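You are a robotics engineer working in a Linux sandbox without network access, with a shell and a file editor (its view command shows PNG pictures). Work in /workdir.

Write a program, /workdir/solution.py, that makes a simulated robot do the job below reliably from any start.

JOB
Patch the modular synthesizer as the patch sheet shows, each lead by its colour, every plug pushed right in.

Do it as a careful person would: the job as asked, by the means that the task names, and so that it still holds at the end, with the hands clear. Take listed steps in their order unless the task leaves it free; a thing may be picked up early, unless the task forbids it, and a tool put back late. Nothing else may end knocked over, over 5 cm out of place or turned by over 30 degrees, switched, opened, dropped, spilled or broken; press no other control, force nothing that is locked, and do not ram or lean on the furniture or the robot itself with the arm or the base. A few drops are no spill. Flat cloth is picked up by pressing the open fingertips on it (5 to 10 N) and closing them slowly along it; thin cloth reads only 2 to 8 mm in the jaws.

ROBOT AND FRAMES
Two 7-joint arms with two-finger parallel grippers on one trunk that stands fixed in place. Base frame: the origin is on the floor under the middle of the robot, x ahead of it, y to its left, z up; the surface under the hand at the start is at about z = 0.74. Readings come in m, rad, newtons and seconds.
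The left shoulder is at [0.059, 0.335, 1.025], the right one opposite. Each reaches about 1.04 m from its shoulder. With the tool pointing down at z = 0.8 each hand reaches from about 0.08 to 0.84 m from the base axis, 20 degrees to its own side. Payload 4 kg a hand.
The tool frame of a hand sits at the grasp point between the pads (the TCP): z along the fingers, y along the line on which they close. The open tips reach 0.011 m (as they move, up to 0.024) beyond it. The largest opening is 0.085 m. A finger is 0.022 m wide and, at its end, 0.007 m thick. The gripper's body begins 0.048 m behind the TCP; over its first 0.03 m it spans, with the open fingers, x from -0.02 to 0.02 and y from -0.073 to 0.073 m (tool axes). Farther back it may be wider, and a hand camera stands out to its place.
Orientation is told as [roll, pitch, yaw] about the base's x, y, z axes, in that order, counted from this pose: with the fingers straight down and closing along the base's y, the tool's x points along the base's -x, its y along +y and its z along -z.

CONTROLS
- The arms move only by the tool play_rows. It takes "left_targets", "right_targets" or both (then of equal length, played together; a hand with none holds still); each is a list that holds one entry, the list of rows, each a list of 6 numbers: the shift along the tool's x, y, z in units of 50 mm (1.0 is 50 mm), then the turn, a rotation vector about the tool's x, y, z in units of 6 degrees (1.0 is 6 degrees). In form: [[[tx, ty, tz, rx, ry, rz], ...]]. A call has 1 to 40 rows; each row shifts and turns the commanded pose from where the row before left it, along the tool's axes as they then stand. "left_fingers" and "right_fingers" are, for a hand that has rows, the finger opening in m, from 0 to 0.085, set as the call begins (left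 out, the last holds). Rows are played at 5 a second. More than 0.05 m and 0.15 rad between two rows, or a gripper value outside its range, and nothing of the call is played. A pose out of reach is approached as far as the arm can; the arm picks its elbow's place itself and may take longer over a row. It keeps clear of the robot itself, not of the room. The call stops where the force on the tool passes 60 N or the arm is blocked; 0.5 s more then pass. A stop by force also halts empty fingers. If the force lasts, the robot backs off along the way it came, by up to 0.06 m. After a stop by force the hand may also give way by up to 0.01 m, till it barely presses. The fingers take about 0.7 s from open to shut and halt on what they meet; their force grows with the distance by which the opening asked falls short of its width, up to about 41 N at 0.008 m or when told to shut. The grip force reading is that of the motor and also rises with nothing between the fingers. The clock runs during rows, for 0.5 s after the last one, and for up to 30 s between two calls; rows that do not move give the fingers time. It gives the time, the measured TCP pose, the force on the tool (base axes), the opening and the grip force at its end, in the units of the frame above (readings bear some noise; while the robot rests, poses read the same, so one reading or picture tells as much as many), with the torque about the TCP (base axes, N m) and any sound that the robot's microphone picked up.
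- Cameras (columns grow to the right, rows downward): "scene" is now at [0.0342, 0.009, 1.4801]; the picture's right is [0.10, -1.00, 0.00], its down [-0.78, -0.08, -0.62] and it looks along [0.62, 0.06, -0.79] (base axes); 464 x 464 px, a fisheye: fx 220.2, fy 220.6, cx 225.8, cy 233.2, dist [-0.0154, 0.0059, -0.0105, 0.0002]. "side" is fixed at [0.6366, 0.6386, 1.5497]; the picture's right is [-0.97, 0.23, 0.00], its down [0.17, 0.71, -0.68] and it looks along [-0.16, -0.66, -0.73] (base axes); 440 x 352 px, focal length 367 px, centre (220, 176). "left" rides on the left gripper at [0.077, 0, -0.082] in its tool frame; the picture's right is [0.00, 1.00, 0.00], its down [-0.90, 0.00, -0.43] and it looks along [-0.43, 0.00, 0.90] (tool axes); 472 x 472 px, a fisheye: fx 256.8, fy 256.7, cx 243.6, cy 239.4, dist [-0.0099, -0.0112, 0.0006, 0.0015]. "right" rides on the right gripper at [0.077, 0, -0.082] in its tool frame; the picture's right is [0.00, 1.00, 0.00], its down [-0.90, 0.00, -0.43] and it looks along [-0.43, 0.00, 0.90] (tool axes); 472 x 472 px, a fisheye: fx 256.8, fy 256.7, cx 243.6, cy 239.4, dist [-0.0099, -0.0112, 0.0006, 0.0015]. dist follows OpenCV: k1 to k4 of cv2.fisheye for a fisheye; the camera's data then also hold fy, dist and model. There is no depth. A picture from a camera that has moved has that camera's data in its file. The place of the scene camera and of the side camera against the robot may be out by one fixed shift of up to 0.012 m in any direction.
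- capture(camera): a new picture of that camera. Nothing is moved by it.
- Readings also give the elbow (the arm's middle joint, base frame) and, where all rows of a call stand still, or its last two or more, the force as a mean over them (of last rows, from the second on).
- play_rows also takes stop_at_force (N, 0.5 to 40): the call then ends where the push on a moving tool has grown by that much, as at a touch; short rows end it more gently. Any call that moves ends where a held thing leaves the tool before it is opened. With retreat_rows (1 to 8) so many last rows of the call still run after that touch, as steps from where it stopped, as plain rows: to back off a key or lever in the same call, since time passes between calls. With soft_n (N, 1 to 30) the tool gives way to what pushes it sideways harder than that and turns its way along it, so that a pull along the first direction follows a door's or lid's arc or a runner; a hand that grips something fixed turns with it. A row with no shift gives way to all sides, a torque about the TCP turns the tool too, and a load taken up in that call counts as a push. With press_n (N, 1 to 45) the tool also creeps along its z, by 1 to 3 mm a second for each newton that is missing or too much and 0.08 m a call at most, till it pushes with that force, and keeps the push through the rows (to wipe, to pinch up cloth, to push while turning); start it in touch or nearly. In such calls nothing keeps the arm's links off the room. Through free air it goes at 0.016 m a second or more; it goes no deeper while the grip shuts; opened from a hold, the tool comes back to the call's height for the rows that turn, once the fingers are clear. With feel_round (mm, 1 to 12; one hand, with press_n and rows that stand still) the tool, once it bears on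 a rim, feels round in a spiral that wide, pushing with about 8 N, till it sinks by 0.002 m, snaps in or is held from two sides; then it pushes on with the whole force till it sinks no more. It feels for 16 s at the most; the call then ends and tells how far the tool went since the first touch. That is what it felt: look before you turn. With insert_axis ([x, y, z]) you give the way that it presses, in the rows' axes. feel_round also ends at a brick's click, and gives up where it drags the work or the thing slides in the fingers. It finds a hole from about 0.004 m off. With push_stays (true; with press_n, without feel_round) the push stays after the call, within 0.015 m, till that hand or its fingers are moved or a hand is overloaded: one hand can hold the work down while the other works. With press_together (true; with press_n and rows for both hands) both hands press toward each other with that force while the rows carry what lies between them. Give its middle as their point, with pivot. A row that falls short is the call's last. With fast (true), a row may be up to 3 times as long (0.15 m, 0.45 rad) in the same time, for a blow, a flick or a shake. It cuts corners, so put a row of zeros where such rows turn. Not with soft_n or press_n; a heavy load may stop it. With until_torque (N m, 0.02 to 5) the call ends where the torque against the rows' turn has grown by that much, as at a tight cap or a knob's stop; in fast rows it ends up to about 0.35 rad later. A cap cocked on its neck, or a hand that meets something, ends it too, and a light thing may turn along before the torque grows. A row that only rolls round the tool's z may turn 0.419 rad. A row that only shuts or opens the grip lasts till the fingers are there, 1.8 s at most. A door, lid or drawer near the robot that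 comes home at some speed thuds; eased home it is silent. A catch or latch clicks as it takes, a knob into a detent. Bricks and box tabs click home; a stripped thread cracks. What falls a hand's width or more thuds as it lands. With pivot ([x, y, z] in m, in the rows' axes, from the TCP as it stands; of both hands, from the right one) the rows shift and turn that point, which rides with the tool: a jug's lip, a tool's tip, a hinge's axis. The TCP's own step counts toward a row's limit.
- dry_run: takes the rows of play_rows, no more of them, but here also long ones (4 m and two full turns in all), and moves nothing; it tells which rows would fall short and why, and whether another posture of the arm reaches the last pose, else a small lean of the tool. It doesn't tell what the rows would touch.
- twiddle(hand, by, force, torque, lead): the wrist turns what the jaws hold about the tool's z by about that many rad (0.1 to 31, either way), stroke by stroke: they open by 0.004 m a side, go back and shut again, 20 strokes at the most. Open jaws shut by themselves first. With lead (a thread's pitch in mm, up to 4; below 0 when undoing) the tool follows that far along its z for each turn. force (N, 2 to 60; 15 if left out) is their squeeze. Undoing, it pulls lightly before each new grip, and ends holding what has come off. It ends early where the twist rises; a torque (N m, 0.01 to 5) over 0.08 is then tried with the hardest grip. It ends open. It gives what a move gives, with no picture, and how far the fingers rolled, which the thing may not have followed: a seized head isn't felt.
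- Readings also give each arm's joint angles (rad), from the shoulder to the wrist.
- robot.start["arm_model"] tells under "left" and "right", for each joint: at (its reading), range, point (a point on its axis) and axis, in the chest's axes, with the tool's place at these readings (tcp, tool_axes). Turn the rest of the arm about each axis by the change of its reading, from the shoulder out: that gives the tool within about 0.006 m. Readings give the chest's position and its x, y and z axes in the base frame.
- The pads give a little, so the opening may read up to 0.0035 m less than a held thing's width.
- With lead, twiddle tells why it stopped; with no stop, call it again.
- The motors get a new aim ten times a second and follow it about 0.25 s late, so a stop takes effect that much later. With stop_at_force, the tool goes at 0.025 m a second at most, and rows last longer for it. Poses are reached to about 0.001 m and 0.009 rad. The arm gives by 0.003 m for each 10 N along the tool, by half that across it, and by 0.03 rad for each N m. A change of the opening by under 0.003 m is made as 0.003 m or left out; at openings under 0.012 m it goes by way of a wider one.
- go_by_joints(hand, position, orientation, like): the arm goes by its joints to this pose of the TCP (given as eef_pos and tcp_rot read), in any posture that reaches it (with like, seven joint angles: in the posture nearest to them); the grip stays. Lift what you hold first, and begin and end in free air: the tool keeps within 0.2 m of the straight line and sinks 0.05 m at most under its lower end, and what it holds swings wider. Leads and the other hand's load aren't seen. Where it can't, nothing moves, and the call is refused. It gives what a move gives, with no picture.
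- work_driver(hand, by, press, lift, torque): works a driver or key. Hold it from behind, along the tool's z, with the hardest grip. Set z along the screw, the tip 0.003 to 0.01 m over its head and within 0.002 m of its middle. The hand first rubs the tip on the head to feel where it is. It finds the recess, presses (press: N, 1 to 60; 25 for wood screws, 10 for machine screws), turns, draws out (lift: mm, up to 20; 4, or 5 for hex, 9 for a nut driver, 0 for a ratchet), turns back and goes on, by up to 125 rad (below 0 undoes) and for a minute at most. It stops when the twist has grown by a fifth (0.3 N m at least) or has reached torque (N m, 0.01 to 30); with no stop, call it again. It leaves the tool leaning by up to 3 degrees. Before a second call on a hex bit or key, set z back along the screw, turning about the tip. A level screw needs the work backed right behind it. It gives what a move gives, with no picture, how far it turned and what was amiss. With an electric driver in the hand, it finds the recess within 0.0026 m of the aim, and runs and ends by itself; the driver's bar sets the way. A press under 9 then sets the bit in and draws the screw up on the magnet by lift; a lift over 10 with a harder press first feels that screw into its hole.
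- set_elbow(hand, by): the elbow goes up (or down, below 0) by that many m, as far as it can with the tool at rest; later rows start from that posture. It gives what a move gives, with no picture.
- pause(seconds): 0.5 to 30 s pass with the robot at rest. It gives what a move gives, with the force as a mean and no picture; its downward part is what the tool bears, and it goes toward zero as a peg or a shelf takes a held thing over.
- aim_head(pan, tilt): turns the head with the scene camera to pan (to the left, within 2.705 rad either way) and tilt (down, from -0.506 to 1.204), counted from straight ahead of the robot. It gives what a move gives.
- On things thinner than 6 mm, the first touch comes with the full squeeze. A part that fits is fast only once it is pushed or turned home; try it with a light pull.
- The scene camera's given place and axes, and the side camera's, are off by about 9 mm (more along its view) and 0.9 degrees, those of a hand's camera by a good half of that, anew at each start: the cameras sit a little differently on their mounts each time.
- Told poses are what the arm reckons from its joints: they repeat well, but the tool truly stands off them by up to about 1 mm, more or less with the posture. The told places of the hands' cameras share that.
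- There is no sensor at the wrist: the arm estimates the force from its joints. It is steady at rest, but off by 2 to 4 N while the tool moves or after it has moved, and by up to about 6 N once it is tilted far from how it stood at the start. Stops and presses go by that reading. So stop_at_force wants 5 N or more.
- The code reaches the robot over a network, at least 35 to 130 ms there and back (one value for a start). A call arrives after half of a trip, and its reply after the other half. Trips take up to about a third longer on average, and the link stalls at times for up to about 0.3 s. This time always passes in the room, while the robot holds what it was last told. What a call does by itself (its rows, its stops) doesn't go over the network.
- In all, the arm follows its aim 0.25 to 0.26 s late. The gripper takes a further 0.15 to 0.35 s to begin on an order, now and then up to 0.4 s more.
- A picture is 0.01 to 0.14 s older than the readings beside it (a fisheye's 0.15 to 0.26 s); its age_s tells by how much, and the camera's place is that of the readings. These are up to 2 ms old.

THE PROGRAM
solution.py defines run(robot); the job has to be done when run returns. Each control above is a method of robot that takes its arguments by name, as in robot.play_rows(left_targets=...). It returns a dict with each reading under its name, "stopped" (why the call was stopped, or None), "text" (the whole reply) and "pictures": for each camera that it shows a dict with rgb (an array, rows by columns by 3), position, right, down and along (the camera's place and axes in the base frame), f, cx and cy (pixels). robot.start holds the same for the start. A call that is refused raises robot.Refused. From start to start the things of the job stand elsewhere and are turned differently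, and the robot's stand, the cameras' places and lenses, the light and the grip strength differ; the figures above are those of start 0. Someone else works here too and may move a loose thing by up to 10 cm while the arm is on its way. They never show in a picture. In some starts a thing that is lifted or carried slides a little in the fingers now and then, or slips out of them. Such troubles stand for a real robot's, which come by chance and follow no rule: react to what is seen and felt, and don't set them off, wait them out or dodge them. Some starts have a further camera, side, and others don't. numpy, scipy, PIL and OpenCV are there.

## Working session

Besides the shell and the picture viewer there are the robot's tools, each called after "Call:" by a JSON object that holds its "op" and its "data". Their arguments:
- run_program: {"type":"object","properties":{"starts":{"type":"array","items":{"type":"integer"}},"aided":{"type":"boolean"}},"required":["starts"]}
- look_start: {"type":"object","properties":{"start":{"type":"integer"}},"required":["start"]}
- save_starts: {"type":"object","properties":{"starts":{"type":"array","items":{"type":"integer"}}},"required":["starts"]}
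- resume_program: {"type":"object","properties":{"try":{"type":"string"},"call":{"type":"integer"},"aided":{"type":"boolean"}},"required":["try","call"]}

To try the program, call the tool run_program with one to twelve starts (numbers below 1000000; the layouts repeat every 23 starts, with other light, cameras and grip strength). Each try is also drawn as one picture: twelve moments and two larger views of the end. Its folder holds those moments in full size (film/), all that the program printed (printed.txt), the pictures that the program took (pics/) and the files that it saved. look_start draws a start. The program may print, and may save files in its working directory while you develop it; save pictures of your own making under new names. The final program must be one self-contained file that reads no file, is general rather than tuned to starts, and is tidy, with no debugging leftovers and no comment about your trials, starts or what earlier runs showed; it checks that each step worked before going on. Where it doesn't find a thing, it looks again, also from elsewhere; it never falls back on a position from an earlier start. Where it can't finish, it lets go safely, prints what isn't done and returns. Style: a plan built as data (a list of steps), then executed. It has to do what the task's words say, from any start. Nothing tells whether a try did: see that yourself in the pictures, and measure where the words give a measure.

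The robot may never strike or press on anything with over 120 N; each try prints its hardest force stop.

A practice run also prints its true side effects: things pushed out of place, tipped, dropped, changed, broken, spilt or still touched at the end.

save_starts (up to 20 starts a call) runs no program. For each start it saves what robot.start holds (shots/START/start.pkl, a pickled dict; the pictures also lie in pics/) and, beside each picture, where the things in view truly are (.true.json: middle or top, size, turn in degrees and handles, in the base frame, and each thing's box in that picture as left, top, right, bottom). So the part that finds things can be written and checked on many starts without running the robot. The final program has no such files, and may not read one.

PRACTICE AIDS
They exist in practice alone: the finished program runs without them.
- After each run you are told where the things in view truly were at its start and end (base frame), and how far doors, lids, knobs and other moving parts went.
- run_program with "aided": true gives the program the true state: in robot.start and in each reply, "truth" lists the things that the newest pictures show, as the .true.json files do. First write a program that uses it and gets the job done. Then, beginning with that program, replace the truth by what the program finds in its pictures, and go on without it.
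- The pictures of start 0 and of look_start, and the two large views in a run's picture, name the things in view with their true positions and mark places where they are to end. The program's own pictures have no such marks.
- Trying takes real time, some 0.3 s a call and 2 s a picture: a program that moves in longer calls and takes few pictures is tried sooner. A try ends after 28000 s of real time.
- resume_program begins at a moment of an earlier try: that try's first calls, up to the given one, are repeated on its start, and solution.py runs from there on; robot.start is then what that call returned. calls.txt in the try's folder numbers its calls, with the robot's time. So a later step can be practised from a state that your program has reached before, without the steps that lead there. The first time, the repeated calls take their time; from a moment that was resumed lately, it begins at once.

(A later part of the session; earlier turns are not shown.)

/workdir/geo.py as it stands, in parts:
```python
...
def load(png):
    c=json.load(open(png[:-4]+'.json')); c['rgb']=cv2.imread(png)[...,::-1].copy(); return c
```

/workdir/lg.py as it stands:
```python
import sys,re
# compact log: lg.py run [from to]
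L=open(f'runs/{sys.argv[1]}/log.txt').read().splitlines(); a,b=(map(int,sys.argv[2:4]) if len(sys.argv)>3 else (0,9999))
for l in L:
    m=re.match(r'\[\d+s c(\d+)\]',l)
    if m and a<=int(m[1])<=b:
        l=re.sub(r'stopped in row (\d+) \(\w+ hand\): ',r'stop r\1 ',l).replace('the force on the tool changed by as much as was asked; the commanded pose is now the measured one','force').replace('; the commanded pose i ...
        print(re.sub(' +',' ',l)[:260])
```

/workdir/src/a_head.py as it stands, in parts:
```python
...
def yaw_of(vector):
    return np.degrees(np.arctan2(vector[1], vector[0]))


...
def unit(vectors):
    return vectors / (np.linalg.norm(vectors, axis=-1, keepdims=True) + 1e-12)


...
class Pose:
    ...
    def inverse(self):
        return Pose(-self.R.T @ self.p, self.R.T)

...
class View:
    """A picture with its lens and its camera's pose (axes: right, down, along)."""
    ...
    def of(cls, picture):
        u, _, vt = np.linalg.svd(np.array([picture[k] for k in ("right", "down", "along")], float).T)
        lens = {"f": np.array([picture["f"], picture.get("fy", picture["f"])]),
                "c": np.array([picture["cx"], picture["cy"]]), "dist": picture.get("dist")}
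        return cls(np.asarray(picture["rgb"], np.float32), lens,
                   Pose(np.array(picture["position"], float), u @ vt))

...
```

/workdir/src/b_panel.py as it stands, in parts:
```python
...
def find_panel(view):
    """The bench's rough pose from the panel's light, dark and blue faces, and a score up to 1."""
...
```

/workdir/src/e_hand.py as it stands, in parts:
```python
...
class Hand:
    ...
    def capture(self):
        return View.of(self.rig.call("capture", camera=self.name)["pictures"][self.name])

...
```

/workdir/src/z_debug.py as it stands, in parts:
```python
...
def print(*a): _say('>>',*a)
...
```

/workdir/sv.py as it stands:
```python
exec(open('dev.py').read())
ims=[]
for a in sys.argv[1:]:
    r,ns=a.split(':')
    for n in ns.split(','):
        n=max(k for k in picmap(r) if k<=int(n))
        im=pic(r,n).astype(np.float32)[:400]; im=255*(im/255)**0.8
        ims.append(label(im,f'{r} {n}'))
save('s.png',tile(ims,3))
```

View /workdir/v/s.png

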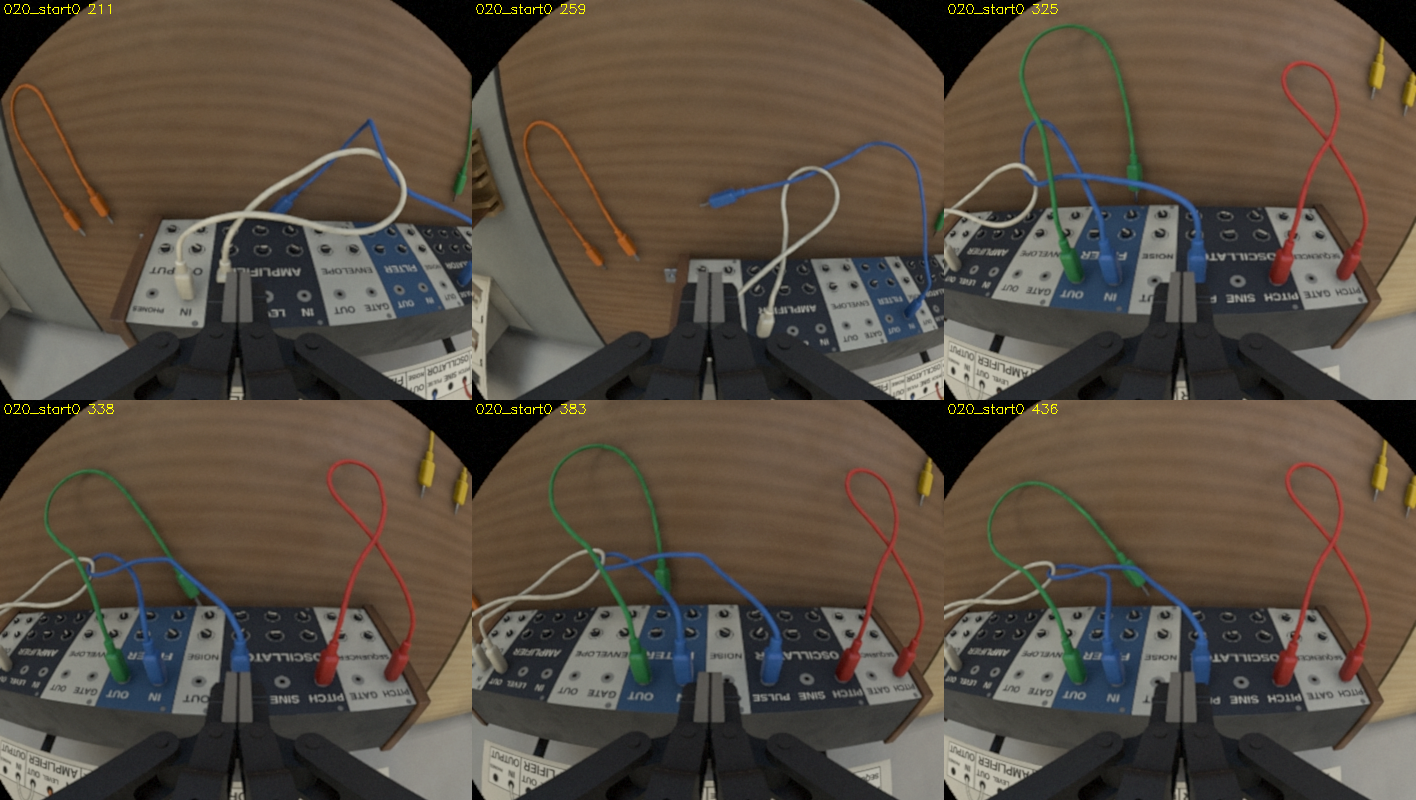

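```bash
cd /workdir && f() { echo "=== $1"; python lg.py $1 $2 $3 | grep -v -E 'gripped 0.01|settled' | sed -E 's/ q \[.*//; s/play press//' | cut -c1-175; }; f 020_start5 286 446; f 020_start1 182 262
```

```text
=== 020_start5
[457s c286] find green [282, 284, 286] (-137.5,194.6,6.8) y0.5 p-3.9 ov 0.81 | (-137.5,140.5,6.9) y0.3 p-3.9 ov 0.72 TRUE (-137.1,195.3,6.0) y-0 t0 | (-137.2,141.3,6.0) y1 t0
[457s c286] pick left green lean 16.0 cost 0.6
[470s c292] way green jack 7 y 0.0 lift [-0.085 -0.08 ] cost 4.5
[490s c299] share green 1.0 TRUE (-152.1,82.8,6.0) y83 t0 | (-50.5,-0.9,139.0) y-0 t0
[496s c302]  {'heard': 'snap'} (-14.4,0.5,108.3) y-0.2 p0.1 [-17 4 4] TRUE (-14.5,0.1,108.0) y-0 t0
[503s c310] find green [306, 308, 310] TRUE (-145.9,85.8,8.0) y88 t0 | (-14.5,0.1,108.0) y-0 t0
[503s c310] >> the green plug is not where it was expected
[516s c313] find green [313] (-144.6,85.7,6.0) y88.6 p-0.0 ov 0.83 TRUE (-145.9,85.8,8.0) y88 t0 | (-14.5,0.1,108.0) y-0 t0
[521s c319] find green [315, 317, 319] (-144.5,85.6,7.3) y87.4 p2.2 ov 0.83 TRUE (-145.9,85.8,8.0) y88 t0 | (-14.5,0.1,108.0) y-0 t0
[521s c319] pick left green lean 16.0 cost 3.6
[537s c327] share green 1.0 TRUE (-45.4,-79.7,134.0) y-28 t-2 | (-14.5,0.1,108.0) y-0 t0
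[544s c332]  (-30.7,-86.0,106.9) y0.1 p0.7 [-17 10 2] TRUE (-28.6,-84.4,103.0) y-13 t-3 | (-14.5,1.1,107.0) y-2 t-2
[552s c338]  (-30.7,-86.1,103.8) y-0.2 p0.6 [-15 11 1] TRUE (-28.6,-84.3,100.0) y-15 t-3 | (-14.5,1.1,107.0) y-1 t-3
[560s c344]  (-30.7,-87.5,109.9) y-0.4 p0.9 [-17 9 3] TRUE (-28.7,-86.7,106.0) y-6 t-1 | (-14.5,1.1,107.0) y-1 t-2
[567s c350]  (-30.3,-86.6,101.5) y0.4 p0.5 [-17 10 3] TRUE (-28.6,-85.6,98.0) y-8 t-2 | (-14.5,1.1,107.0) y-1 t-3
[574s c356]  (-29.8,-86.1,112.5) y0.1 p0.6 [-17 10 3] TRUE (-28.7,-85.1,108.0) y5 t0 | (-14.5,1.1,107.0) y-1 t-2
[582s c362]  (-29.9,-85.2,104.8) y-0.2 p0.3 [-16 6 2] TRUE (-28.7,-84.0,100.0) y2 t0 | (-14.5,1.1,107.0) y-1 t-3
[589s c368]  (-29.9,-87.4,104.9) y0.4 p0.4 [-16 9 2] TRUE (-28.7,-86.0,101.0) y3 t0 | (-14.5,1.1,107.0) y-1 t-3
[597s c374]  (-29.7,-85.4,108.6) y0.2 p0.3 [-18 8 2] TRUE (-28.7,-84.0,104.0) y3 t0 | (-14.5,1.1,107.0) y-1 t-2
[604s c380]  (-29.6,-87.2,107.8) y0.3 p1.0 [-17 11 1] TRUE (-28.7,-86.2,103.0) y7 t1 | (-14.5,1.1,107.0) y-1 t-3
[606s c381] >> the green plug does not go into its jack
[612s c383] play row 7 (left hand): F (-136.7,78.5,17.8) y66.9 p2.3 [ 4 -3 2] TRUE (-14.5,0.1,108.0) y-0 t-1
[620s c387] find green [387] (-126.2,87.1,6.0) y79.2 p-0.0 ov 0.85 TRUE (-124.6,88.1,8.0) y151 t8 | (-14.5,0.1,108.0) y-0 t-1
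[625s c393] find green [389, 391, 393] (-126.6,86.8,8.3) y76.3 p9.1 ov 0.87 TRUE (-124.6,88.1,8.0) y151 t8 | (-14.5,0.1,108.0) y-0 t-1
[625s c393] pick left green lean 16.0 cost 3.8
[639s c401] share green 1.0 TRUE (-45.4,-77.4,136.0) y-84 t-16 | (-14.5,0.1,108.0) y-0 t-1
[646s c406]  (-26.7,-91.0,107.4) y0.1 p0.2 [-16 6 1] TRUE (-25.2,-88.4,107.0) y-89 t-16 | (-14.5,0.1,107.0) y-0 t-2
[654s c412]  (-24.3,-89.9,101.9) y0.2 p0.6 [-16 7 -2] TRUE (-22.2,-87.4,102.0) y-89 t-15 | (-14.5,0.1,107.0) y-0 t-2
[656s c413]  (-23.4,-89.9,99.7) y-0.1 p-4.2 [-23 7 0] TRUE (-21.2,-87.4,100.0) y-89 t-21 | (-14.5,0.1,107.0) y-0 t-2
[658s c414]  (-23.1,-89.6,104.2) y-0.1 p5.8 [-20 8 -1] TRUE (-21.3,-87.4,104.0) y-88 t-11 | (-14.5,0.1,107.0) y-0 t-2
[660s c415]  (-21.0,-89.8,99.4) y0.1 p-8.7 [-26 9 4] TRUE (-20.2,-87.4,99.0) y-89 t-22 | (-14.5,0.1,107.0) y-0 t-2
[664s c416]  (-18.5,-89.8,106.8) y0.1 p10.6 [-20 8 2] TRUE (-18.7,-87.5,107.0) y-78 t-3 | (-14.5,0.1,107.0) y-0 t-2
[667s c417]  (-13.9,-89.8,104.3) y0.3 p-13.6 [-30 13 12] TRUE (-18.6,-87.5,106.0) y-81 t-6 | (-14.5,0.1,107.0) y-0 t-2
[669s c418] >> the green plug does not go into its jack
[678s c422] pick left green lean 22.0 cost 0.0
[688s c428] play {'heard': 'pop'} (-49.3,-0.9,107.5) y0.0 p-0.0 [ 0 -1 -4] TRUE (-49.5,-0.9,107.0) y-0 t-1
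[688s c428] way green jack 7 y 0.0 lift [-0.085 -0.08 ] cost 3.5
[706s c434] share green 1.0 TRUE (-82.7,115.9,13.0) y116 t25 | (-49.5,0.1,139.0) y-0 t-1
[713s c438]  {'heard': 'snap'} (-14.6,0.1,108.0) y0.4 p-0.0 [-17 0 3] TRUE (-14.5,0.0,108.0) y1 t-1
[720s c446] find green [442, 444, 446] TRUE (-76.5,110.7,6.0) y96 t0 | (-14.5,0.1,108.0) y-0 t-1
[720s c446] >> the green plug is not where it was expected
=== 020_start1
[313s c182] find green [178, 180, 182] (-65.1,152.6,6.5) y17.3 p-2.7 ov 0.81 | (-77.2,202.2,6.7) y16.3 p-4.2 ov 0.81 TRUE (-76.4,201.9,6.0) y15 t0 | (-65.0,151.7,6.0) y16 t1
[313s c182] pick left green lean 16.0 cost 0.1
[325s c188] way green jack 7 y 0.0 direct [-0.0787 0.2 ] cost 0.0
[327s c190] share green 1.0 TRUE (-77.6,202.6,8.0) y49 t0 | (-49.0,-1.9,140.0) y0 t0
[332s c193]  {'heard': 'snap'} (-15.3,-0.4,108.5) y-0.0 p0.1 [-16 5 3] TRUE (-15.0,-1.3,108.0) y0 t1
[341s c201] find green [197, 199, 201] (-76.4,200.6,11.8) y53.6 p0.1 ov 0.82 TRUE (-73.5,199.5,8.0) y52 t0 | (-15.0,-1.2,108.0) y-1 t0
[341s c201] pick left green lean 22.0 cost 0.5
[355s c209] share green 1.0 TRUE (-49.1,-91.8,136.0) y-2 t0 | (-15.0,-1.2,108.0) y-1 t0
[362s c213]  (-30.7,-91.6,107.1) y-0.2 p0.6 [-17 3 3] TRUE (-30.1,-93.1,102.0) y0 t0 | (-15.0,-1.2,108.0) y-1 t0
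[369s c219]  (-30.6,-91.5,103.8) y0.3 p0.2 [-17 3 2] TRUE (-30.1,-92.1,99.0) y0 t-2 | (-15.0,-1.2,108.0) y-1 t0
[377s c225]  (-29.6,-91.4,110.3) y-0.2 p0.4 [-17 2 1] TRUE (-30.1,-92.1,105.0) y0 t5 | (-15.0,-1.2,108.0) y-1 t0
[385s c231]  (-29.4,-92.6,100.8) y-0.0 p0.6 [-18 4 2] TRUE (-29.1,-94.1,95.0) y0 t5 | (-15.0,-1.2,108.0) y-1 t0
[392s c237]  (-27.7,-92.2,113.9) y-0.0 p0.5 [-16 3 2] TRUE (-29.1,-93.1,107.0) y0 t13 | (-15.0,-1.2,108.0) y-1 t0
[394s c238]  (-20.9,-93.4,115.3) y-0.1 p-4.6 [-14 2 4] TRUE (-27.2,-95.1,107.0) y0 t28 | (-15.0,-1.2,108.0) y-1 t0
[396s c239]  (-12.1,-93.1,116.2) y-0.3 p5.1 [-21 4 4] TRUE (-23.1,-94.1,109.0) y-1 t56 | (-15.0,-1.2,108.0) y-1 t0
[399s c240]  (-11.1,-93.0,113.4) y-0.3 p-9.1 [-26 7 5] TRUE (-21.2,-95.2,104.0) y-1 t50 | (-15.0,-1.2,108.0) y-1 t0
[402s c241]  (-12.7,-94.2,117.2) y-0.5 p10.9 [-21 4 4] TRUE (-25.2,-95.1,110.0) y-1 t70 | (-15.0,-1.2,108.0) y-1 t0
[405s c242]  (-10.6,-93.6,112.3) y-0.3 p-13.9 [-30 6 5] TRUE (-21.2,-95.2,102.0) y-1 t51 | (-15.0,-1.2,108.0) y-1 t0
[407s c243] >> the green plug does not go into its jack
[412s c245] play row 3 (left hand): F (-81.9,193.7,32.7) y53.8 p0.1 [-1 1 1] TRUE (-15.0,-1.2,108.0) y-1 t0
[419s c249] find green [249] (-102.2,177.9,6.0) y39.1 p-0.0 ov 0.83 | (-15.5,0.2,6.0) y1.5 p-0.0 ov 0.62 TRUE (-100.5,174.3,11.0) y84 t18 | (-15.0,-1.2,108.0) y-1 t0
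[424s c255] find green [251, 253, 255] (-104.6,176.9,9.0) y39.9 p8.4 ov 0.84 TRUE (-101.7,175.9,8.0) y127 t12 | (-15.0,-1.2,108.0) y-1 t0
[424s c255] pick left green lean 16.0 cost 0.8
```

```bash
cd /workdir && python sv.py 020_start5:286,295,310,345,353,446
```

```text
(no output)
```

View /workdir/v/s.png

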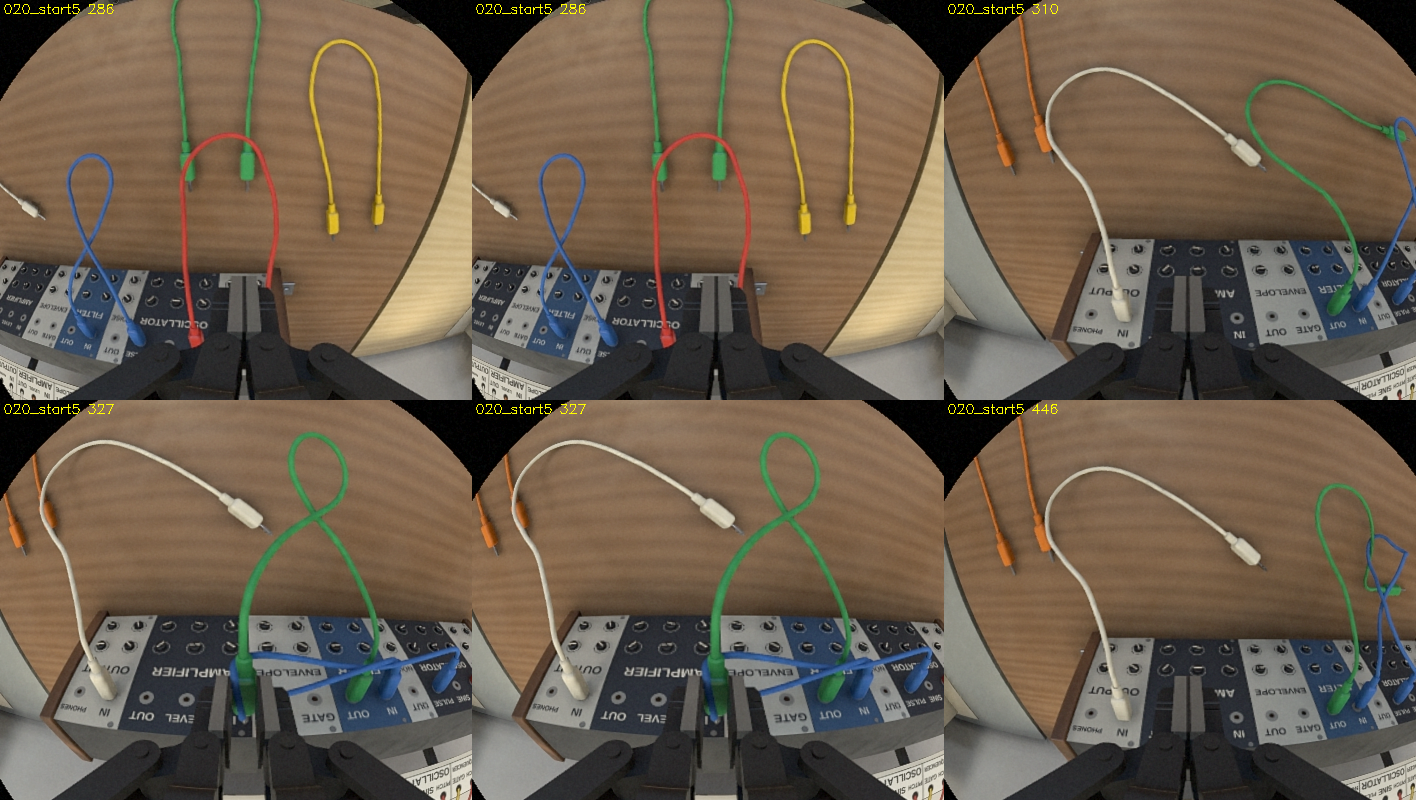

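```bash
cd /workdir && cat t8.py; ls shots/0 shots/0/pics; python - <<'E'
import json,glob
d=json.load(open(sorted(glob.glob('/workdir/shots/0/pics/*scene*.true.json'))[0]))
print(json.dumps(d)[:1500])
E
```

```text
from dev import *
ims=[]
for run in ['019_start%d'%k for k in (0,23,46)]:
    B=Pose(*runlog(run)[-1]['bench']) if runlog(run)[-1]['kind']=='sight' else None
    for n,f in picmap(run).items():
        if 'scene' in f:
            v=loadv(f); c=v.project(B([-0.1,-0.17,0.02])).astype(int)
            ims.append(label(cv2.resize(v.rgb[c[1]-45:c[1]+45,c[0]-50:c[0]+50]*1.4,None,fx=2.8,fy=2.8,interpolation=cv2.INTER_CUBIC),n))
save('a.png',tile(ims,5))
run='019_start0'
save('b.png',tile([label(cv2.resize(pic(run,e['n'])[::-1,::-1]*1.3,None,fx=.75,fy=.75),e['n']) for e in runlog(run) if e['kind']=='sight'][3:11],4))
shots/0:
pics
start.pkl

shots/0/pics:
000_left.json
000_left.png
000_left.true.json
000_right.json
000_right.png
000_right.true.json
000_scene.json
000_scene.png
000_scene.true.json
000_side.json
000_side.png
000_side.true.json
{"time_s": 0.0, "things": [{"name": "yellow patch lead", "centre": [0.436, 0.32, 0.742], "corners": [[0.369, 0.31, 0.741], [0.518, 0.287, 0.746], [0.522, 0.341, 0.746], [0.37, 0.342, 0.741]], "top_z": 0.746, "box": [148, 243, 173, 280]}, {"name": "yellow patch plug", "centre": [0.546, 0.339, 0.746], "size": [0.012, 0.012, 0.052], "yaw": -94.0, "tilt": 90, "foot_top_z": [0.74, 0.752]}, {"name": "yellow patch plug", "centre": [0.541, 0.285, 0.746], "size": [0.012, 0.012, 0.052], "yaw": -94.0, "tilt": 90, "foot_top_z": [0.74, 0.752]}, {"name": "green patch lead", "centre": [0.528, 0.168, 0.743], "corners": [[0.466, 0.182, 0.742], [0.47, 0.139, 0.742], [0.614, 0.15, 0.746], [0.608, 0.204, 0.746]], "top_z": 0.746, "box": [191, 231,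 210, 261]}, {"name": "green patch plug", "centre": [0.632, 0.206, 0.746], "size": [0.012, 0.012, 0.052], "yaw": -84.0, "tilt": 90, "foot_top_z": [0.74, 0.752]}, {"name": "green patch plug", "centre": [0.638, 0.153, 0.746], "size": [0.012, 0.012, 0.052], "yaw": -84.0, "tilt": 90, "foot_top_z": [0.74, 0.752]}, {"name": "red patch lead", "centre": [0.468, 0.091, 0.743], "corners": [[0.403, 0.08, 0.742], [0.545, 0.049, 0.746], [0.555, 0.1, 0.746], [0.405, 0.12, 0.742]], "top_z": 0.746, "box": [207, 244, 231, 278]}, {"name": "red patch plug", "centre": [0.579, 0.095, 0.746], "size": [0.012, 0.012, 0.052], "yaw": -101.0, "tilt": 90, "foot_top_z": [0.74, 0.752]}, {"name": "red patch plug", "centre": [0.568, 0.043, 0.746], "size": [0.012, 0.012, 0.052], "yaw": 
```

```bash
cd /workdir && cat > homes.py <<'E'
from dev import *
import pickle
H={}
for s in range(23):
    st=pickle.load(open(f'shots/{s}/start.pkl','rb'))
    b,sc=find_panel(View.of(st['pictures']['scene']))
    seen={}
    for f in glob.glob(f'shots/{s}/pics/*.true.json'):
        for t in json.load(open(f))['things']: seen[(t['name'],tuple(t['centre']))]=t
    H[s]=dict(bench=(b.p,b.R),leads={})
    line=f"{s:2d} b({b.p[0]:.2f},{b.p[1]:+.2f},{yaw_of(b.R[:,0]):+3.0f}) "
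    for c in ('yellow','green','red','white','blue','orange'):
        L=[t for (n,_),t in seen.items() if n==c+' patch lead']
        P=[t for (n,_),t in seen.items() if n==c+' patch plug']
        if len(P)==2:
            p=np.array([b.inverse()(t['centre']) for t in P]); m=b.inverse()(L[0]['centre']); a=(P[0]['yaw']+270)%360-180-yaw_of(b.R[:,0])
        elif L:
            m=b.inverse()(L[0]['centre']); k=b.inverse()(np.array(L[0]['corners'])); f=k[k[:,2]>k[:,2].mean()]
            if len(f)!=2: f=k[np.argsort(k[:,0])[2:]]
            d=unit((f.mean(0)-m)*[1,1,0]); a=yaw_of(d); p=f+0.023*d
        else: line+=' '*22; continue
        H[s]['leads'][c]=(p,a)
        line+=f"{c[0]}({1000*p[:,0].mean():4.0f},{1000*p[:,1].mean():4.0f},{a:+3.0f}) "
    print(line)
pickle.dump(H,open('homes.pkl','wb'))
E
python homes.py
```

```text
 0 b(0.71,+0.02, +0) y(-167, 297, -4) g( -77, 164, +6) r(-139,  54,-12) w( -53,  39,+16) b( -49, -74, -6) o( -25,-320,+20) 
 1 b(0.70,+0.04, -0) y(-110, 270,-24) g( -72, 153,+16) r( -63,  55, +6) w( -86, -93,+26) b( -97,-204,+10) o( -40,-345,+12) 
 2 b(0.72,+0.11, -0) y(-208, 210, -0) g( -84, 220,-26) r( -84,  67,-10) w(-103, -66,+26) b(-165,-142,+24) o( -81,-199,-18) 
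 3 b(0.66,+0.07, +0) y( -82, 265, +3) g( -76, 150,-11) r(-109,  39,+12) w( -74, -57, +7) b(-134,-176,-11) o( -19,-315,+23) 
 4 b(0.64,-0.47,-46) y( -39, 311,+19) g( -26, 151,-31) r( -70,  55, -4) w(  -1, -63,+12) b(-112, -85, +5) o( -42,-303,-18) 
 5 b(0.65,+0.07, +0) y( -81, 313,+15) g(-133, 167, +0) r( -85,  40, +8) w( -90, -63, -7) b(-139,-161,-14) o(-113,-293, +9) 
 6 b(0.66,+0.46, +1) y(-152, 295,-28) g(-116, 168, -6) r( -73,  70, -1) w( -61, -47,-30) b(-102,-184,-20) o(  47,-303,-24) 
 7 b(0.72,+0.05, +0) y(-161, 318,+20) g(-118, 182,-22) r(-122,  51, +4) w( -72, -58,+10) b(-182,-137,-20) o(-137,-253,+35) 
 8 b(0.69,+0.03, +1) y(-143, 283,-15) g( -78, 148, -3) r(-112,  35, -9) w(-112, -60,+31) b( -98,-163,-11) o( -92,-255,-23) 
 9 b(0.72,+0.05, -1) y( -13, 288,+33) g( -56, 141,+10) r(-116,   4,+10) w( -49,-109,+13) b(-141,-223,+33) o( -46,-280,+12) 
10 b(0.72,+0.04, -0) y(  -7, 314,+22) g( -99, 168, -0) r( -61,  39,+18) w(-112, -68,+24) b( -83,-178,+10) o( -28,-350,-19) 
11 b(0.64,+0.12, -2) y( -40, 304,+35) g( -58, 201,+27) r( -59,  68, -4) w( -39, -80, +5) b(-112,-147, -7) o( -12,-297,-29) 
12 b(0.71,+0.08, -2) y(-165, 198, +0) g( -86, 133, -4) r( -98,  45, -4) w( -93, -77,-27) b( -36,-205,+12) o(-130,-294, +3) 
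13 b(0.72,+0.04, -2) y( -52, 256, -6) g( -88, 139, -6) r(-123,  12,-14) w( -70, -47,-30) b( -55,-180,-16) o( -40,-304,+36) 
14 b(0.69,+0.04, +0) y(-147, 185, -9) g( -59, 173,+35) r( -28,  30,+15) w( -92,-101,-22) b(-112,-199, +2) o( -41,-334,-18) 
15 b(0.69,+0.01, +0) y( -54, 322,-34) g( -58, 215,+22) r( -61,  67, -4) w(-105, -77, +8) b( -20,-124, -2) o( -32,-222,-11) 
16 b(0.71,-0.06, +0) y( -57, 243,+10) g( -90, 144,+30) r(-115,  12, +8) w( -89, -91,-26) b( -57,-197, -8) o(  -8,-327, -1) 
17 b(0.70,+0.05, +0) y( -85, 293,-24) g( -63, 140,+16) r( -64,  18,+20) w(-111,-109,+20) b( -75,-201, +0) o(  17,-364,+36) 
18 b(0.70,+0.04, -5) y(-106, 262,-11) g( -59, 126, +5) r( -60,  30, -6) w( -33, -70,+23) b( -65,-215, +6) o(  10,-303,+35) 
19 b(0.72,+0.12, +2) y(-128, 293,-36) g(-130, 144,+24) r( -87,  25, -4) w( -61, -69,-36) b(-179,-137, +4) o( -91,-279,+28) 
20 b(0.65,+0.08, -0) y( -48, 333, -8) g( -51, 151,-24) r( -48,  60, +8) w( -42, -40,-24) b(-104,-185, +2) o( -42,-292,+26) 
21 b(0.61,+0.54,+44) y(-113, 325,-34) g(-102, 219, +2) r(-120,  70,+23) w( -55, -52,+29) b(-168,-145,-11) o(  19,-310,+12) 
22 b(0.70,+0.08, -1) y( -43, 291, -7) g( -44, 171, +9) r(-136,  43, +4) w(-100, -62,+13) b( -48,-169, +3) o(   1,-348,-37) 
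```

```bash
cd /workdir && for s in 1 3 4 21; do echo "== $s"; grep -B2 'did not get' runs/020_start$s/log.txt | grep -v -E 'gripped|settled|^--' | sed -E 's/TRUE.*//' | cut -c1-230; done; python lg.py 020_start4 430 520 | grep -v settled| cut -c1-200; python sv.py 020_start4:16,442,455,468,498,569
```

```text
== 1
[297s c168]     play press   (-27.1,-61.1,113.0) yaw -0.2 pitch -4.3 [-24   5   6]    
[299s c169]     play press  {'heard': 'snap'} (-20.0,-60.5,116.0) yaw -0.3 pitch 5.3 [-18   3   4]    
[302s c171] >> the left hand did not get where it was sent
[305s c173]     play  row 7 (left hand): the held thing left the tool {'heard': 'pop'} (-58.1,100.4,153.6) yaw 0.3 pitch 0.8 [0 0 0]    
[305s c173] >> the left hand did not get where it was sent
[884s c528] way blue jack 6 y 0.03 lift [-0.085  0.11 ] cost 4.5
[889s c530]     play  row 15 (left hand): F  (-48.4,27.3,251.3) yaw -0.7 pitch 0.9 [ -1  -2 -10]    
[889s c530] >> the left hand did not get where it was sent
[941s c566]     play press  {'heard': 'snap'} (-15.6,30.0,109.5) yaw -0.1 pitch -4.3 [-21   4   4]    
[951s c569]     play  row 7 (left hand): the arm was blocked  (-65.2,107.7,160.5) yaw -3.2 pitch -6.9 [0 2 0]    
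[951s c569] >> the left hand did not get where it was sent
== 3
[733s c442]     play press   (-22.7,-60.1,109.0) yaw -0.2 pitch -0.0 [-17  -5   6]    
[735s c443]     play press  {'heard': 'snap'} (-17.6,-59.8,106.8) yaw -0.4 pitch -4.8 [-23  -6   8]    
[739s c445] >> the right hand did not get where it was sent
== 4
[608s c335]     play press   (-16.1,-29.3,107.6) yaw 0.0 pitch -0.0 [-9  7  2]    
[609s c336]     play press  {'heard': 'snap'} (-13.8,-29.3,106.8) yaw 0.1 pitch -4.0 [-20  15   6]    
[613s c338] >> the right hand did not get where it was sent
[650s c360]     play press   (-21.6,180.6,108.7) yaw 0.1 pitch 0.3 [-18   8   5]    
[651s c361]     play press  {'heard': 'snap'} (-15.9,180.6,106.9) yaw 0.2 pitch -4.3 [-21  10   6]    
[655s c363] >> the right hand did not get where it was sent
== 21
[468s c269]     play  row 8 (left hand): the held thing left the tool  (-145.3,311.4,147.7) yaw -35.5 pitch -0.1 [-1  1 -1]    
[468s c269] >> the left hand did not get where it was sent
[863s c506]     play press   (-25.1,-120.0,114.5) yaw -0.0 pitch 5.2 [-16 -12   0]    
[865s c507]     play press  {'heard': 'snap'} (-17.6,-120.0,108.8) yaw -0.1 pitch -8.9 [-23 -12   2]    
[869s c509] >> the left hand did not get where it was sent
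[907s c526]     play press   (-19.8,-120.1,106.0) yaw 0.0 pitch -3.8 [-23 -10   6]    
[909s c527]     play press  {'heard': 'snap'} (-13.2,-120.0,109.5) yaw 0.2 pitch 5.4 [-20 -10   4]    
[912s c529] >> the left hand did not get where it was sent
[783s c434] play press {'heard': 'snap'} (-16.5,-59.3,107.3) y0.2 p0.3 [-14 10 4] TRUE 
[793s c442] find white [438, 440, 442] TRUE (-38.8,-32.5,6.0) y-99 t0 | (-48.1,-68.9,6.0) y-59 t0
[793s c442] >> the white plug is not where it was expected
[796s c445] find white [445] (-47.1,-69.1,6.0) y119.6 p0.0 ov 0.79 | (-37.9,-31.3,6.0) y-97.5 p0.0 ov 0.75 | (-113.3,-444.1,6.0) y-7.0 p-0.0 ov 0.67 TRUE (-38.8,-32.5,6.0) y-99 t0 | (-48.1,-68.9,6.0) 
[799s c447] find white [447] (-47.7,-68.8,6.0) y-57.5 p-0.0 ov 0.77 | (-38.7,-33.4,6.0) y-97.1 p0.0 ov 0.77 | (-151.3,-441.8,6.0) y-167.9 p0.0 ov 0.76 TRUE (-38.8,-32.5,6.0) y-99 t0 | (-48.1,-68.9,6.0
[801s c449] find white [449] (-126.4,-446.4,6.0) y10.3 p-0.0 ov 0.79 | (-160.2,-446.5,6.0) y174.3 p0.0 ov 0.78 | (-48.6,-67.6,6.0) y-58.4 p-0.0 ov 0.78 TRUE (-38.8,-32.5,6.0) y-99 t0 | (-48.1,-68.9,6.
[808s c455] find white [451, 453, 455] TRUE (-38.8,-32.5,6.0) y-99 t0 | (-48.1,-68.9,6.0) y-59 t0
[808s c455] >> the white plug is not where it was expected
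[812s c458] find white [458] (-46.6,-69.9,6.0) y120.0 p0.0 ov 0.80 | (-37.7,-32.1,6.0) y-97.5 p0.0 ov 0.74 | (-111.1,-444.2,6.0) y-1.1 p-0.0 ov 0.66 TRUE (-38.8,-32.5,6.0) y-99 t0 | (-48.1,-68.9,6.0) 
[814s c460] find white [460] (-47.0,-70.0,6.0) y-57.9 p-0.0 ov 0.81 | (-38.0,-33.7,6.0) y-97.0 p-0.0 ov 0.77 | (-151.0,-443.2,6.0) y-168.6 p0.0 ov 0.75 TRUE (-38.8,-32.5,6.0) y-99 t0 | (-48.1,-68.9,6.
[816s c462] find white [462] (-48.2,-68.2,6.0) y-58.2 p-0.0 ov 0.78 | (-151.7,-446.8,6.0) y173.6 p0.0 ov 0.78 | (-124.1,-446.9,6.0) y8.9 p-0.0 ov 0.78 TRUE (-38.8,-32.5,6.0) y-99 t0 | (-48.1,-68.9,6.0
[822s c468] find white [464, 466, 468] (-47.2,-69.4,6.4) y-59.3 p-1.6 ov 0.79 | (-38.4,-33.1,6.3) y-96.0 p3.6 ov 0.77 TRUE (-38.8,-32.5,6.0) y-99 t0 | (-48.1,-68.9,6.0) y-59 t0
[822s c468] pick right white lean 28.0 cost 4.5 q [-0.9 0.6 -0.8 1.7 -2.4 -0.9 -1.1]
[837s c474] >> the fingers closed to 0.0 mm, not on the white plug alone
[842s c477] find white [477] (-112.3,-444.1,6.0) y-5.4 p-0.0 ov 0.66 | (-43.4,-71.5,6.0) y116.8 p0.0 ov 0.63 | (-149.0,-445.2,6.0) y-171.0 p0.0 ov 0.63 TRUE (-38.2,-33.2,6.0) y-97 t0 | (-44.6,-71.0,6.
[844s c479] find white [479] (-44.6,-71.8,6.0) y-59.0 p-0.0 ov 0.78 | (-37.7,-33.9,6.0) y-95.0 p0.0 ov 0.77 | (-141.5,-440.6,6.0) y-12.7 p-0.0 ov 0.73 TRUE (-38.2,-33.2,6.0) y-97 t0 | (-44.6,-71.0,6.0
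[846s c481] find white [481] (-44.5,-71.5,6.0) y-58.3 p-0.0 ov 0.82 | (-95.4,-445.0,6.0) y-5.4 p-0.0 ov 0.80 | (-149.0,-446.2,6.0) y175.1 p0.0 ov 0.78 TRUE (-38.2,-33.2,6.0) y-97 t0 | (-44.6,-71.0,6.0
[853s c487] find white [483, 485, 487] TRUE (-38.2,-33.2,6.0) y-97 t0 | (-44.6,-71.0,6.0) y-59 t0
[853s c487] >> the white plug is not where it was expected
[856s c490] find white [490] (-111.5,-444.3,6.0) y-5.3 p-0.0 ov 0.65 | (-125.1,-449.8,6.0) y-18.6 p-0.0 ov 0.65 | (-43.3,-72.0,6.0) y118.3 p0.0 ov 0.61 TRUE (-38.2,-33.2,6.0) y-97 t0 | (-44.6,-71.0,6.
[860s c492] find white [492] (-45.0,-71.7,6.0) y-59.0 p-0.0 ov 0.79 | (-38.0,-34.0,6.0) y-95.5 p0.0 ov 0.78 | (-143.3,-441.9,6.0) y-167.5 p0.0 ov 0.73 TRUE (-38.2,-33.2,6.0) y-97 t0 | (-44.6,-71.0,6.0
[862s c494] find white [494] (-146.5,-446.2,6.0) y173.5 p0.0 ov 0.79 | (-45.0,-70.8,6.0) y-59.2 p-0.0 ov 0.79 | (-125.4,-446.2,6.0) y10.8 p-0.0 ov 0.79 TRUE (-38.2,-33.2,6.0) y-97 t0 | (-44.6,-71.0,6.
[867s c500] find white [496, 498, 500] (-37.5,-33.5,5.8) y-94.3 p3.2 ov 0.81 | (-44.6,-71.3,6.8) y-59.2 p-1.1 ov 0.77 TRUE (-38.2,-33.2,6.0) y-97 t0 | (-44.6,-71.0,6.0) y-59 t0
[867s c500] pick right white lean 28.0 cost 4.9 q [-0.9 0.6 -0.8 1.7 -2.4 -0.9 -1. ]
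[877s c504] play row 5 (right hand): F (-45.8,-69.2,10.9) y-18.8 p-0.1 [0 1 0] TRUE 
[877s c504] >> the fingers met something beside the white plug
[881s c507] find white [507] (-43.4,-73.8,6.0) y120.9 p0.0 ov 0.69 | (-109.4,-443.8,6.0) y-3.7 p-0.0 ov 0.64 | (-118.8,-450.4,6.0) y-152.4 p-0.0 ov 0.63 TRUE (-37.5,-32.5,6.0) y-97 t0 | (-44.6,-71.0,6
[884s c509] find white [509] (-44.0,-72.4,6.0) y-58.5 p-0.0 ov 0.79 | (-36.7,-34.5,6.0) y-94.8 p0.0 ov 0.77 | (-143.6,-442.4,6.0) y-168.8 p0.0 ov 0.74 TRUE (-37.5,-32.5,6.0) y-97 t0 | (-44.6,-71.0,6.0
[886s c511] find white [511] (-129.4,-447.0,6.0) y10.5 p-0.0 ov 0.79 | (-44.9,-71.8,6.0) y-58.6 p-0.0 ov 0.79 | (-99.6,-446.7,6.0) y9.9 p-0.0 ov 0.78 TRUE (-37.5,-32.5,6.0) y-97 t0 | (-44.6,-71.0,6.0)
[892s c517] find white [513, 515, 517] TRUE (-37.5,-32.5,6.0) y-97 t0 | (-44.6,-71.0,6.0) y-59 t0
[892s c517] >> the white plug is not where it was expected
[896s c520] find white [520] (-43.7,-71.5,6.0) y119.3 p0.0 ov 0.65 | (-109.5,-443.5,6.0) y-4.5 p-0.0 ov 0.64 | (-121.3,-445.8,6.0) y-167.6 p0.0 ov 0.63 TRUE (-37.5,-32.5,6.0) y-97 t0 | (-44.6,-71.0,6.
```

View /workdir/v/s.png

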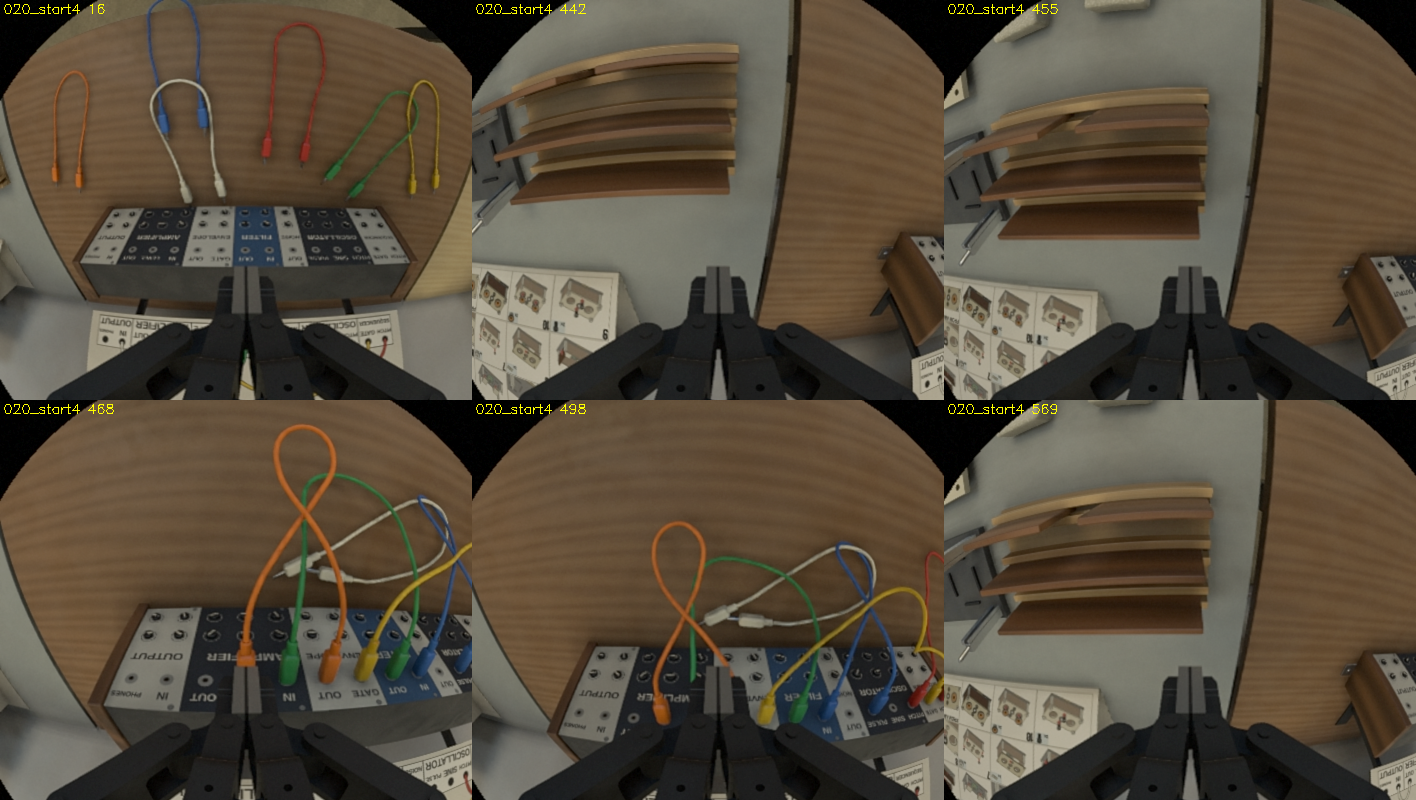

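```bash
cd /workdir && sed -n '440,447p' runs/020_start3/calls.txt; ls runs/020_start3 runs/020_start3/film; python lg.py 020_start3 417 453 | sed -E 's/TRUE.*//' | cut -c1-170; python lg.py 020_start4 326 366 | sed -E 's/ q \[.*//' | cut -c1-190; python sv.py 020_start3:439,448,450,453 020_start21:503,512
```

```text
440 729.4 s play_rows
441 730.7 s play_rows
442 733.4 s play_rows
443 735.0 s play_rows
444 737.6 s play_rows
445 738.8 s play_rows
446 739.8 s play_rows
447 741.8 s play_rows
runs/020_start3:
calls.txt
film
film.png
log.pkl
log.txt
pics
printed.txt
solution.py

runs/020_start3/film:
00_0s.png
01_37s.png
02_72s.png
03_98s.png
04_142s.png
05_184s.png
06_258s.png
07_319s.png
08_437s.png
09_542s.png
10_707s.png
11_749s.png
[691s c417] way orange jack 11 y -0.12 direct [-0.0021 -0.32 ] cost 2.2
[694s c419] share orange 1.0 
[700s c422] play press {'heard': 'snap'} (-15.7,-120.3,107.9) y-0.3 p-0.0 [-17 -5 6] 
[708s c430] find orange [426, 428, 430] (-4.8,-318.6,6.5) y-41.7 p-3.0 ov 0.87 
[708s c430] settled (-4.8,-318.6,6.0) y-41.7 p0.0 
[708s c430] pick right orange lean 22.0 cost 1.7 q [-0.2 0.6 -0.5 1.6 -2.7 -0.8 -0.4]
[722s c435] gripped 0.0118 tool err [-0. 0.4 0.1]
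[727s c438] share orange 1.0 
[733s c442] play press (-22.7,-60.1,109.0) y-0.2 p-0.0 [-17 -5 6] 
[735s c443] play press {'heard': 'snap'} (-17.6,-59.8,106.8) y-0.4 p-4.8 [-23 -6 8] 
[739s c445] >> the right hand did not get where it was sent
[580s c326] play {'heard': 'pop'} (-49.7,179.8,108.4) y0.1 p0.4 [ 1 -1 0] TRUE (-50.8,180.0,108.0) y0 t1
[580s c326] way yellow jack 8 y -0.03 lift [-0.085 -0.17 ] cost 5.0
[601s c332] share yellow 1.0 TRUE (-50.2,-30.7,139.0) y0 t-2 | (-104.2,-154.3,11.0) y224 t24
[608s c335] play press (-16.1,-29.3,107.6) y0.0 p-0.0 [-9 7 2] TRUE (-16.2,-29.2,107.0) y0 t-2
[609s c336] play press {'heard': 'snap'} (-13.8,-29.3,106.8) y0.1 p-4.0 [-20 15 6] TRUE (-14.8,-29.2,106.0) y0 t-5
[613s c338] >> the right hand did not get where it was sent
[615s c341] find yellow [341] (-72.1,-140.5,6.0) y-118.1 p0.0 ov 0.84 | (-16.3,-36.9,6.0) y-13.8 p-0.0 ov 0.76 | (-98.9,-86.9,6.0) y164.2 p0.0 ov 0.69 TRUE (-14.8,-29.2,108.0) y0 t-1 | (-76.
[621s c347] find yellow [343, 345, 347] (-75.5,-136.6,13.2) y-102.2 p21.2 ov 0.78 | (-72.6,-123.4,17.8) y75.4 p-3.3 ov 0.62 TRUE (-14.8,-29.2,108.0) y0 t-1 | (-76.6,-136.5,13.0) y-84 t27
[621s c347] settled (-75.5,-136.6,13.2) y-102.2 p21.2 crowded
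[621s c347] pick right yellow lean 16.0 cost 6.7
[636s c352] gripped 0.0121 tool err [ 0.6 -0.1 -0.6]
[642s c355] share yellow 1.0 TRUE (-14.8,-29.2,108.0) y0 t-1 | (-50.1,179.3,139.0) y0 t3
[650s c360] play press (-21.6,180.6,108.7) y0.1 p0.3 [-18 8 5] TRUE (-14.8,-29.2,108.0) y0 t-1 | (-20.4,180.8,109.0) y0 t3
[651s c361] play press {'heard': 'snap'} (-15.9,180.6,106.9) y0.2 p-4.3 [-21 10 6] TRUE (-14.8,-29.2,108.0) y0 t-1 | (-15.5,181.5,108.0) y0 t-1
[655s c363] >> the right hand did not get where it was sent
```

View /workdir/v/s.png

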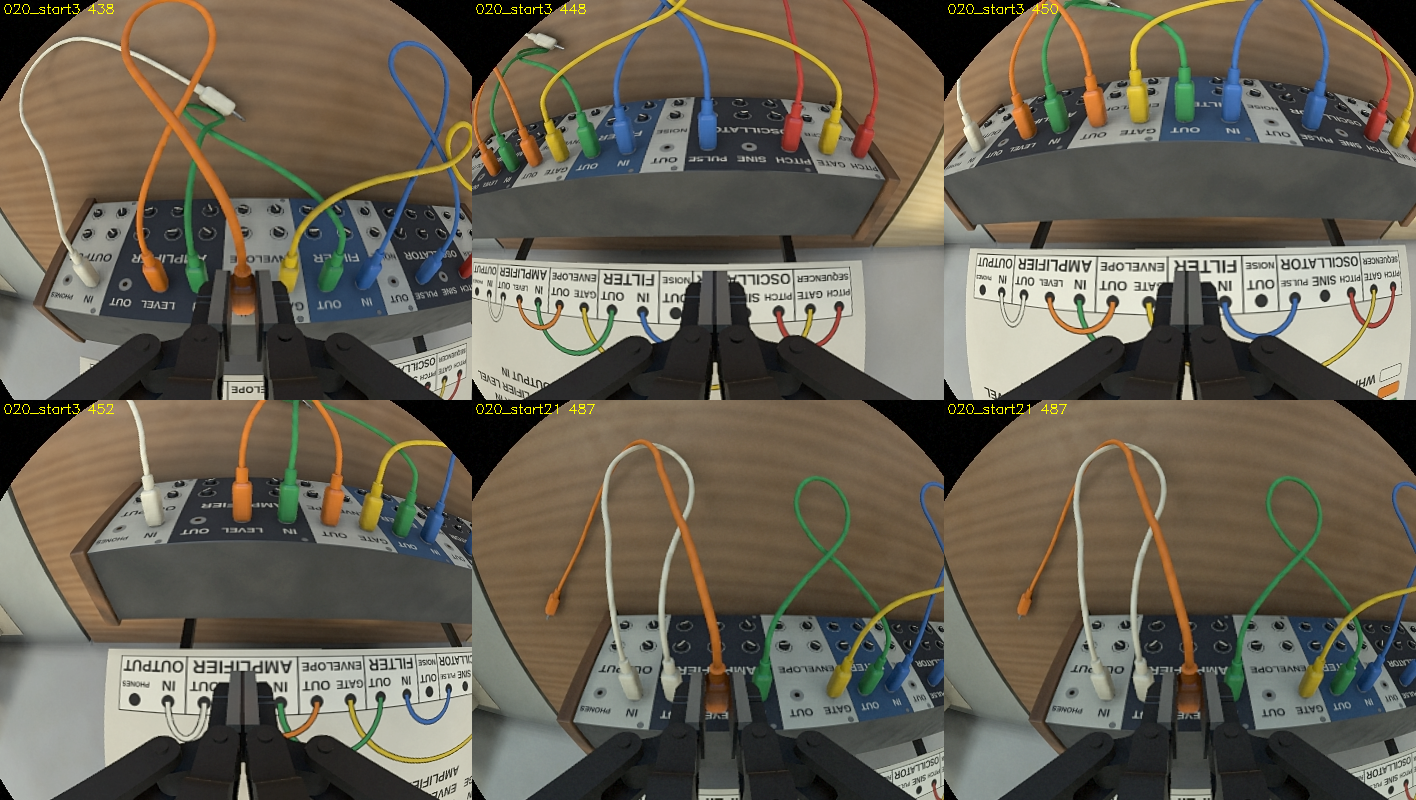

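```bash
cd /workdir && cp solution.py /tmp/sol_020.py && sed -n '421,425p' runs/020_start3/calls.txt && cat > solution.py <<'E'
import numpy as np
def run(robot):
    def show(t,r): print(t, round(r['time_s'],1), r['right_gripper_width'], r['right_finger_force'], r['right_eef_pos'], r['right_wrist_force'], r.get('heard'), r['stopped'] if 'stopped' in r else '')
    show('start',robot.start)
    Z=[[[0]*6]*3]
    for w in (0.013,0.0145,0.016,0.019,0.0,0.015):
        r=robot.play_rows(right_targets=Z,right_fingers=w); show(w,r)
    robot.capture(camera='right')
    for k in range(5):
        r=robot.play_rows(right_targets=[[[0,0,-0.1,0,0,0]]]); show('up',r)
    print(r['text'][:600])
E
```

```text
421 697.1 s play_rows
422 699.9 s play_rows
423 702.0 s play_rows
424 703.2 s play_rows
425 705.2 s play_rows
```

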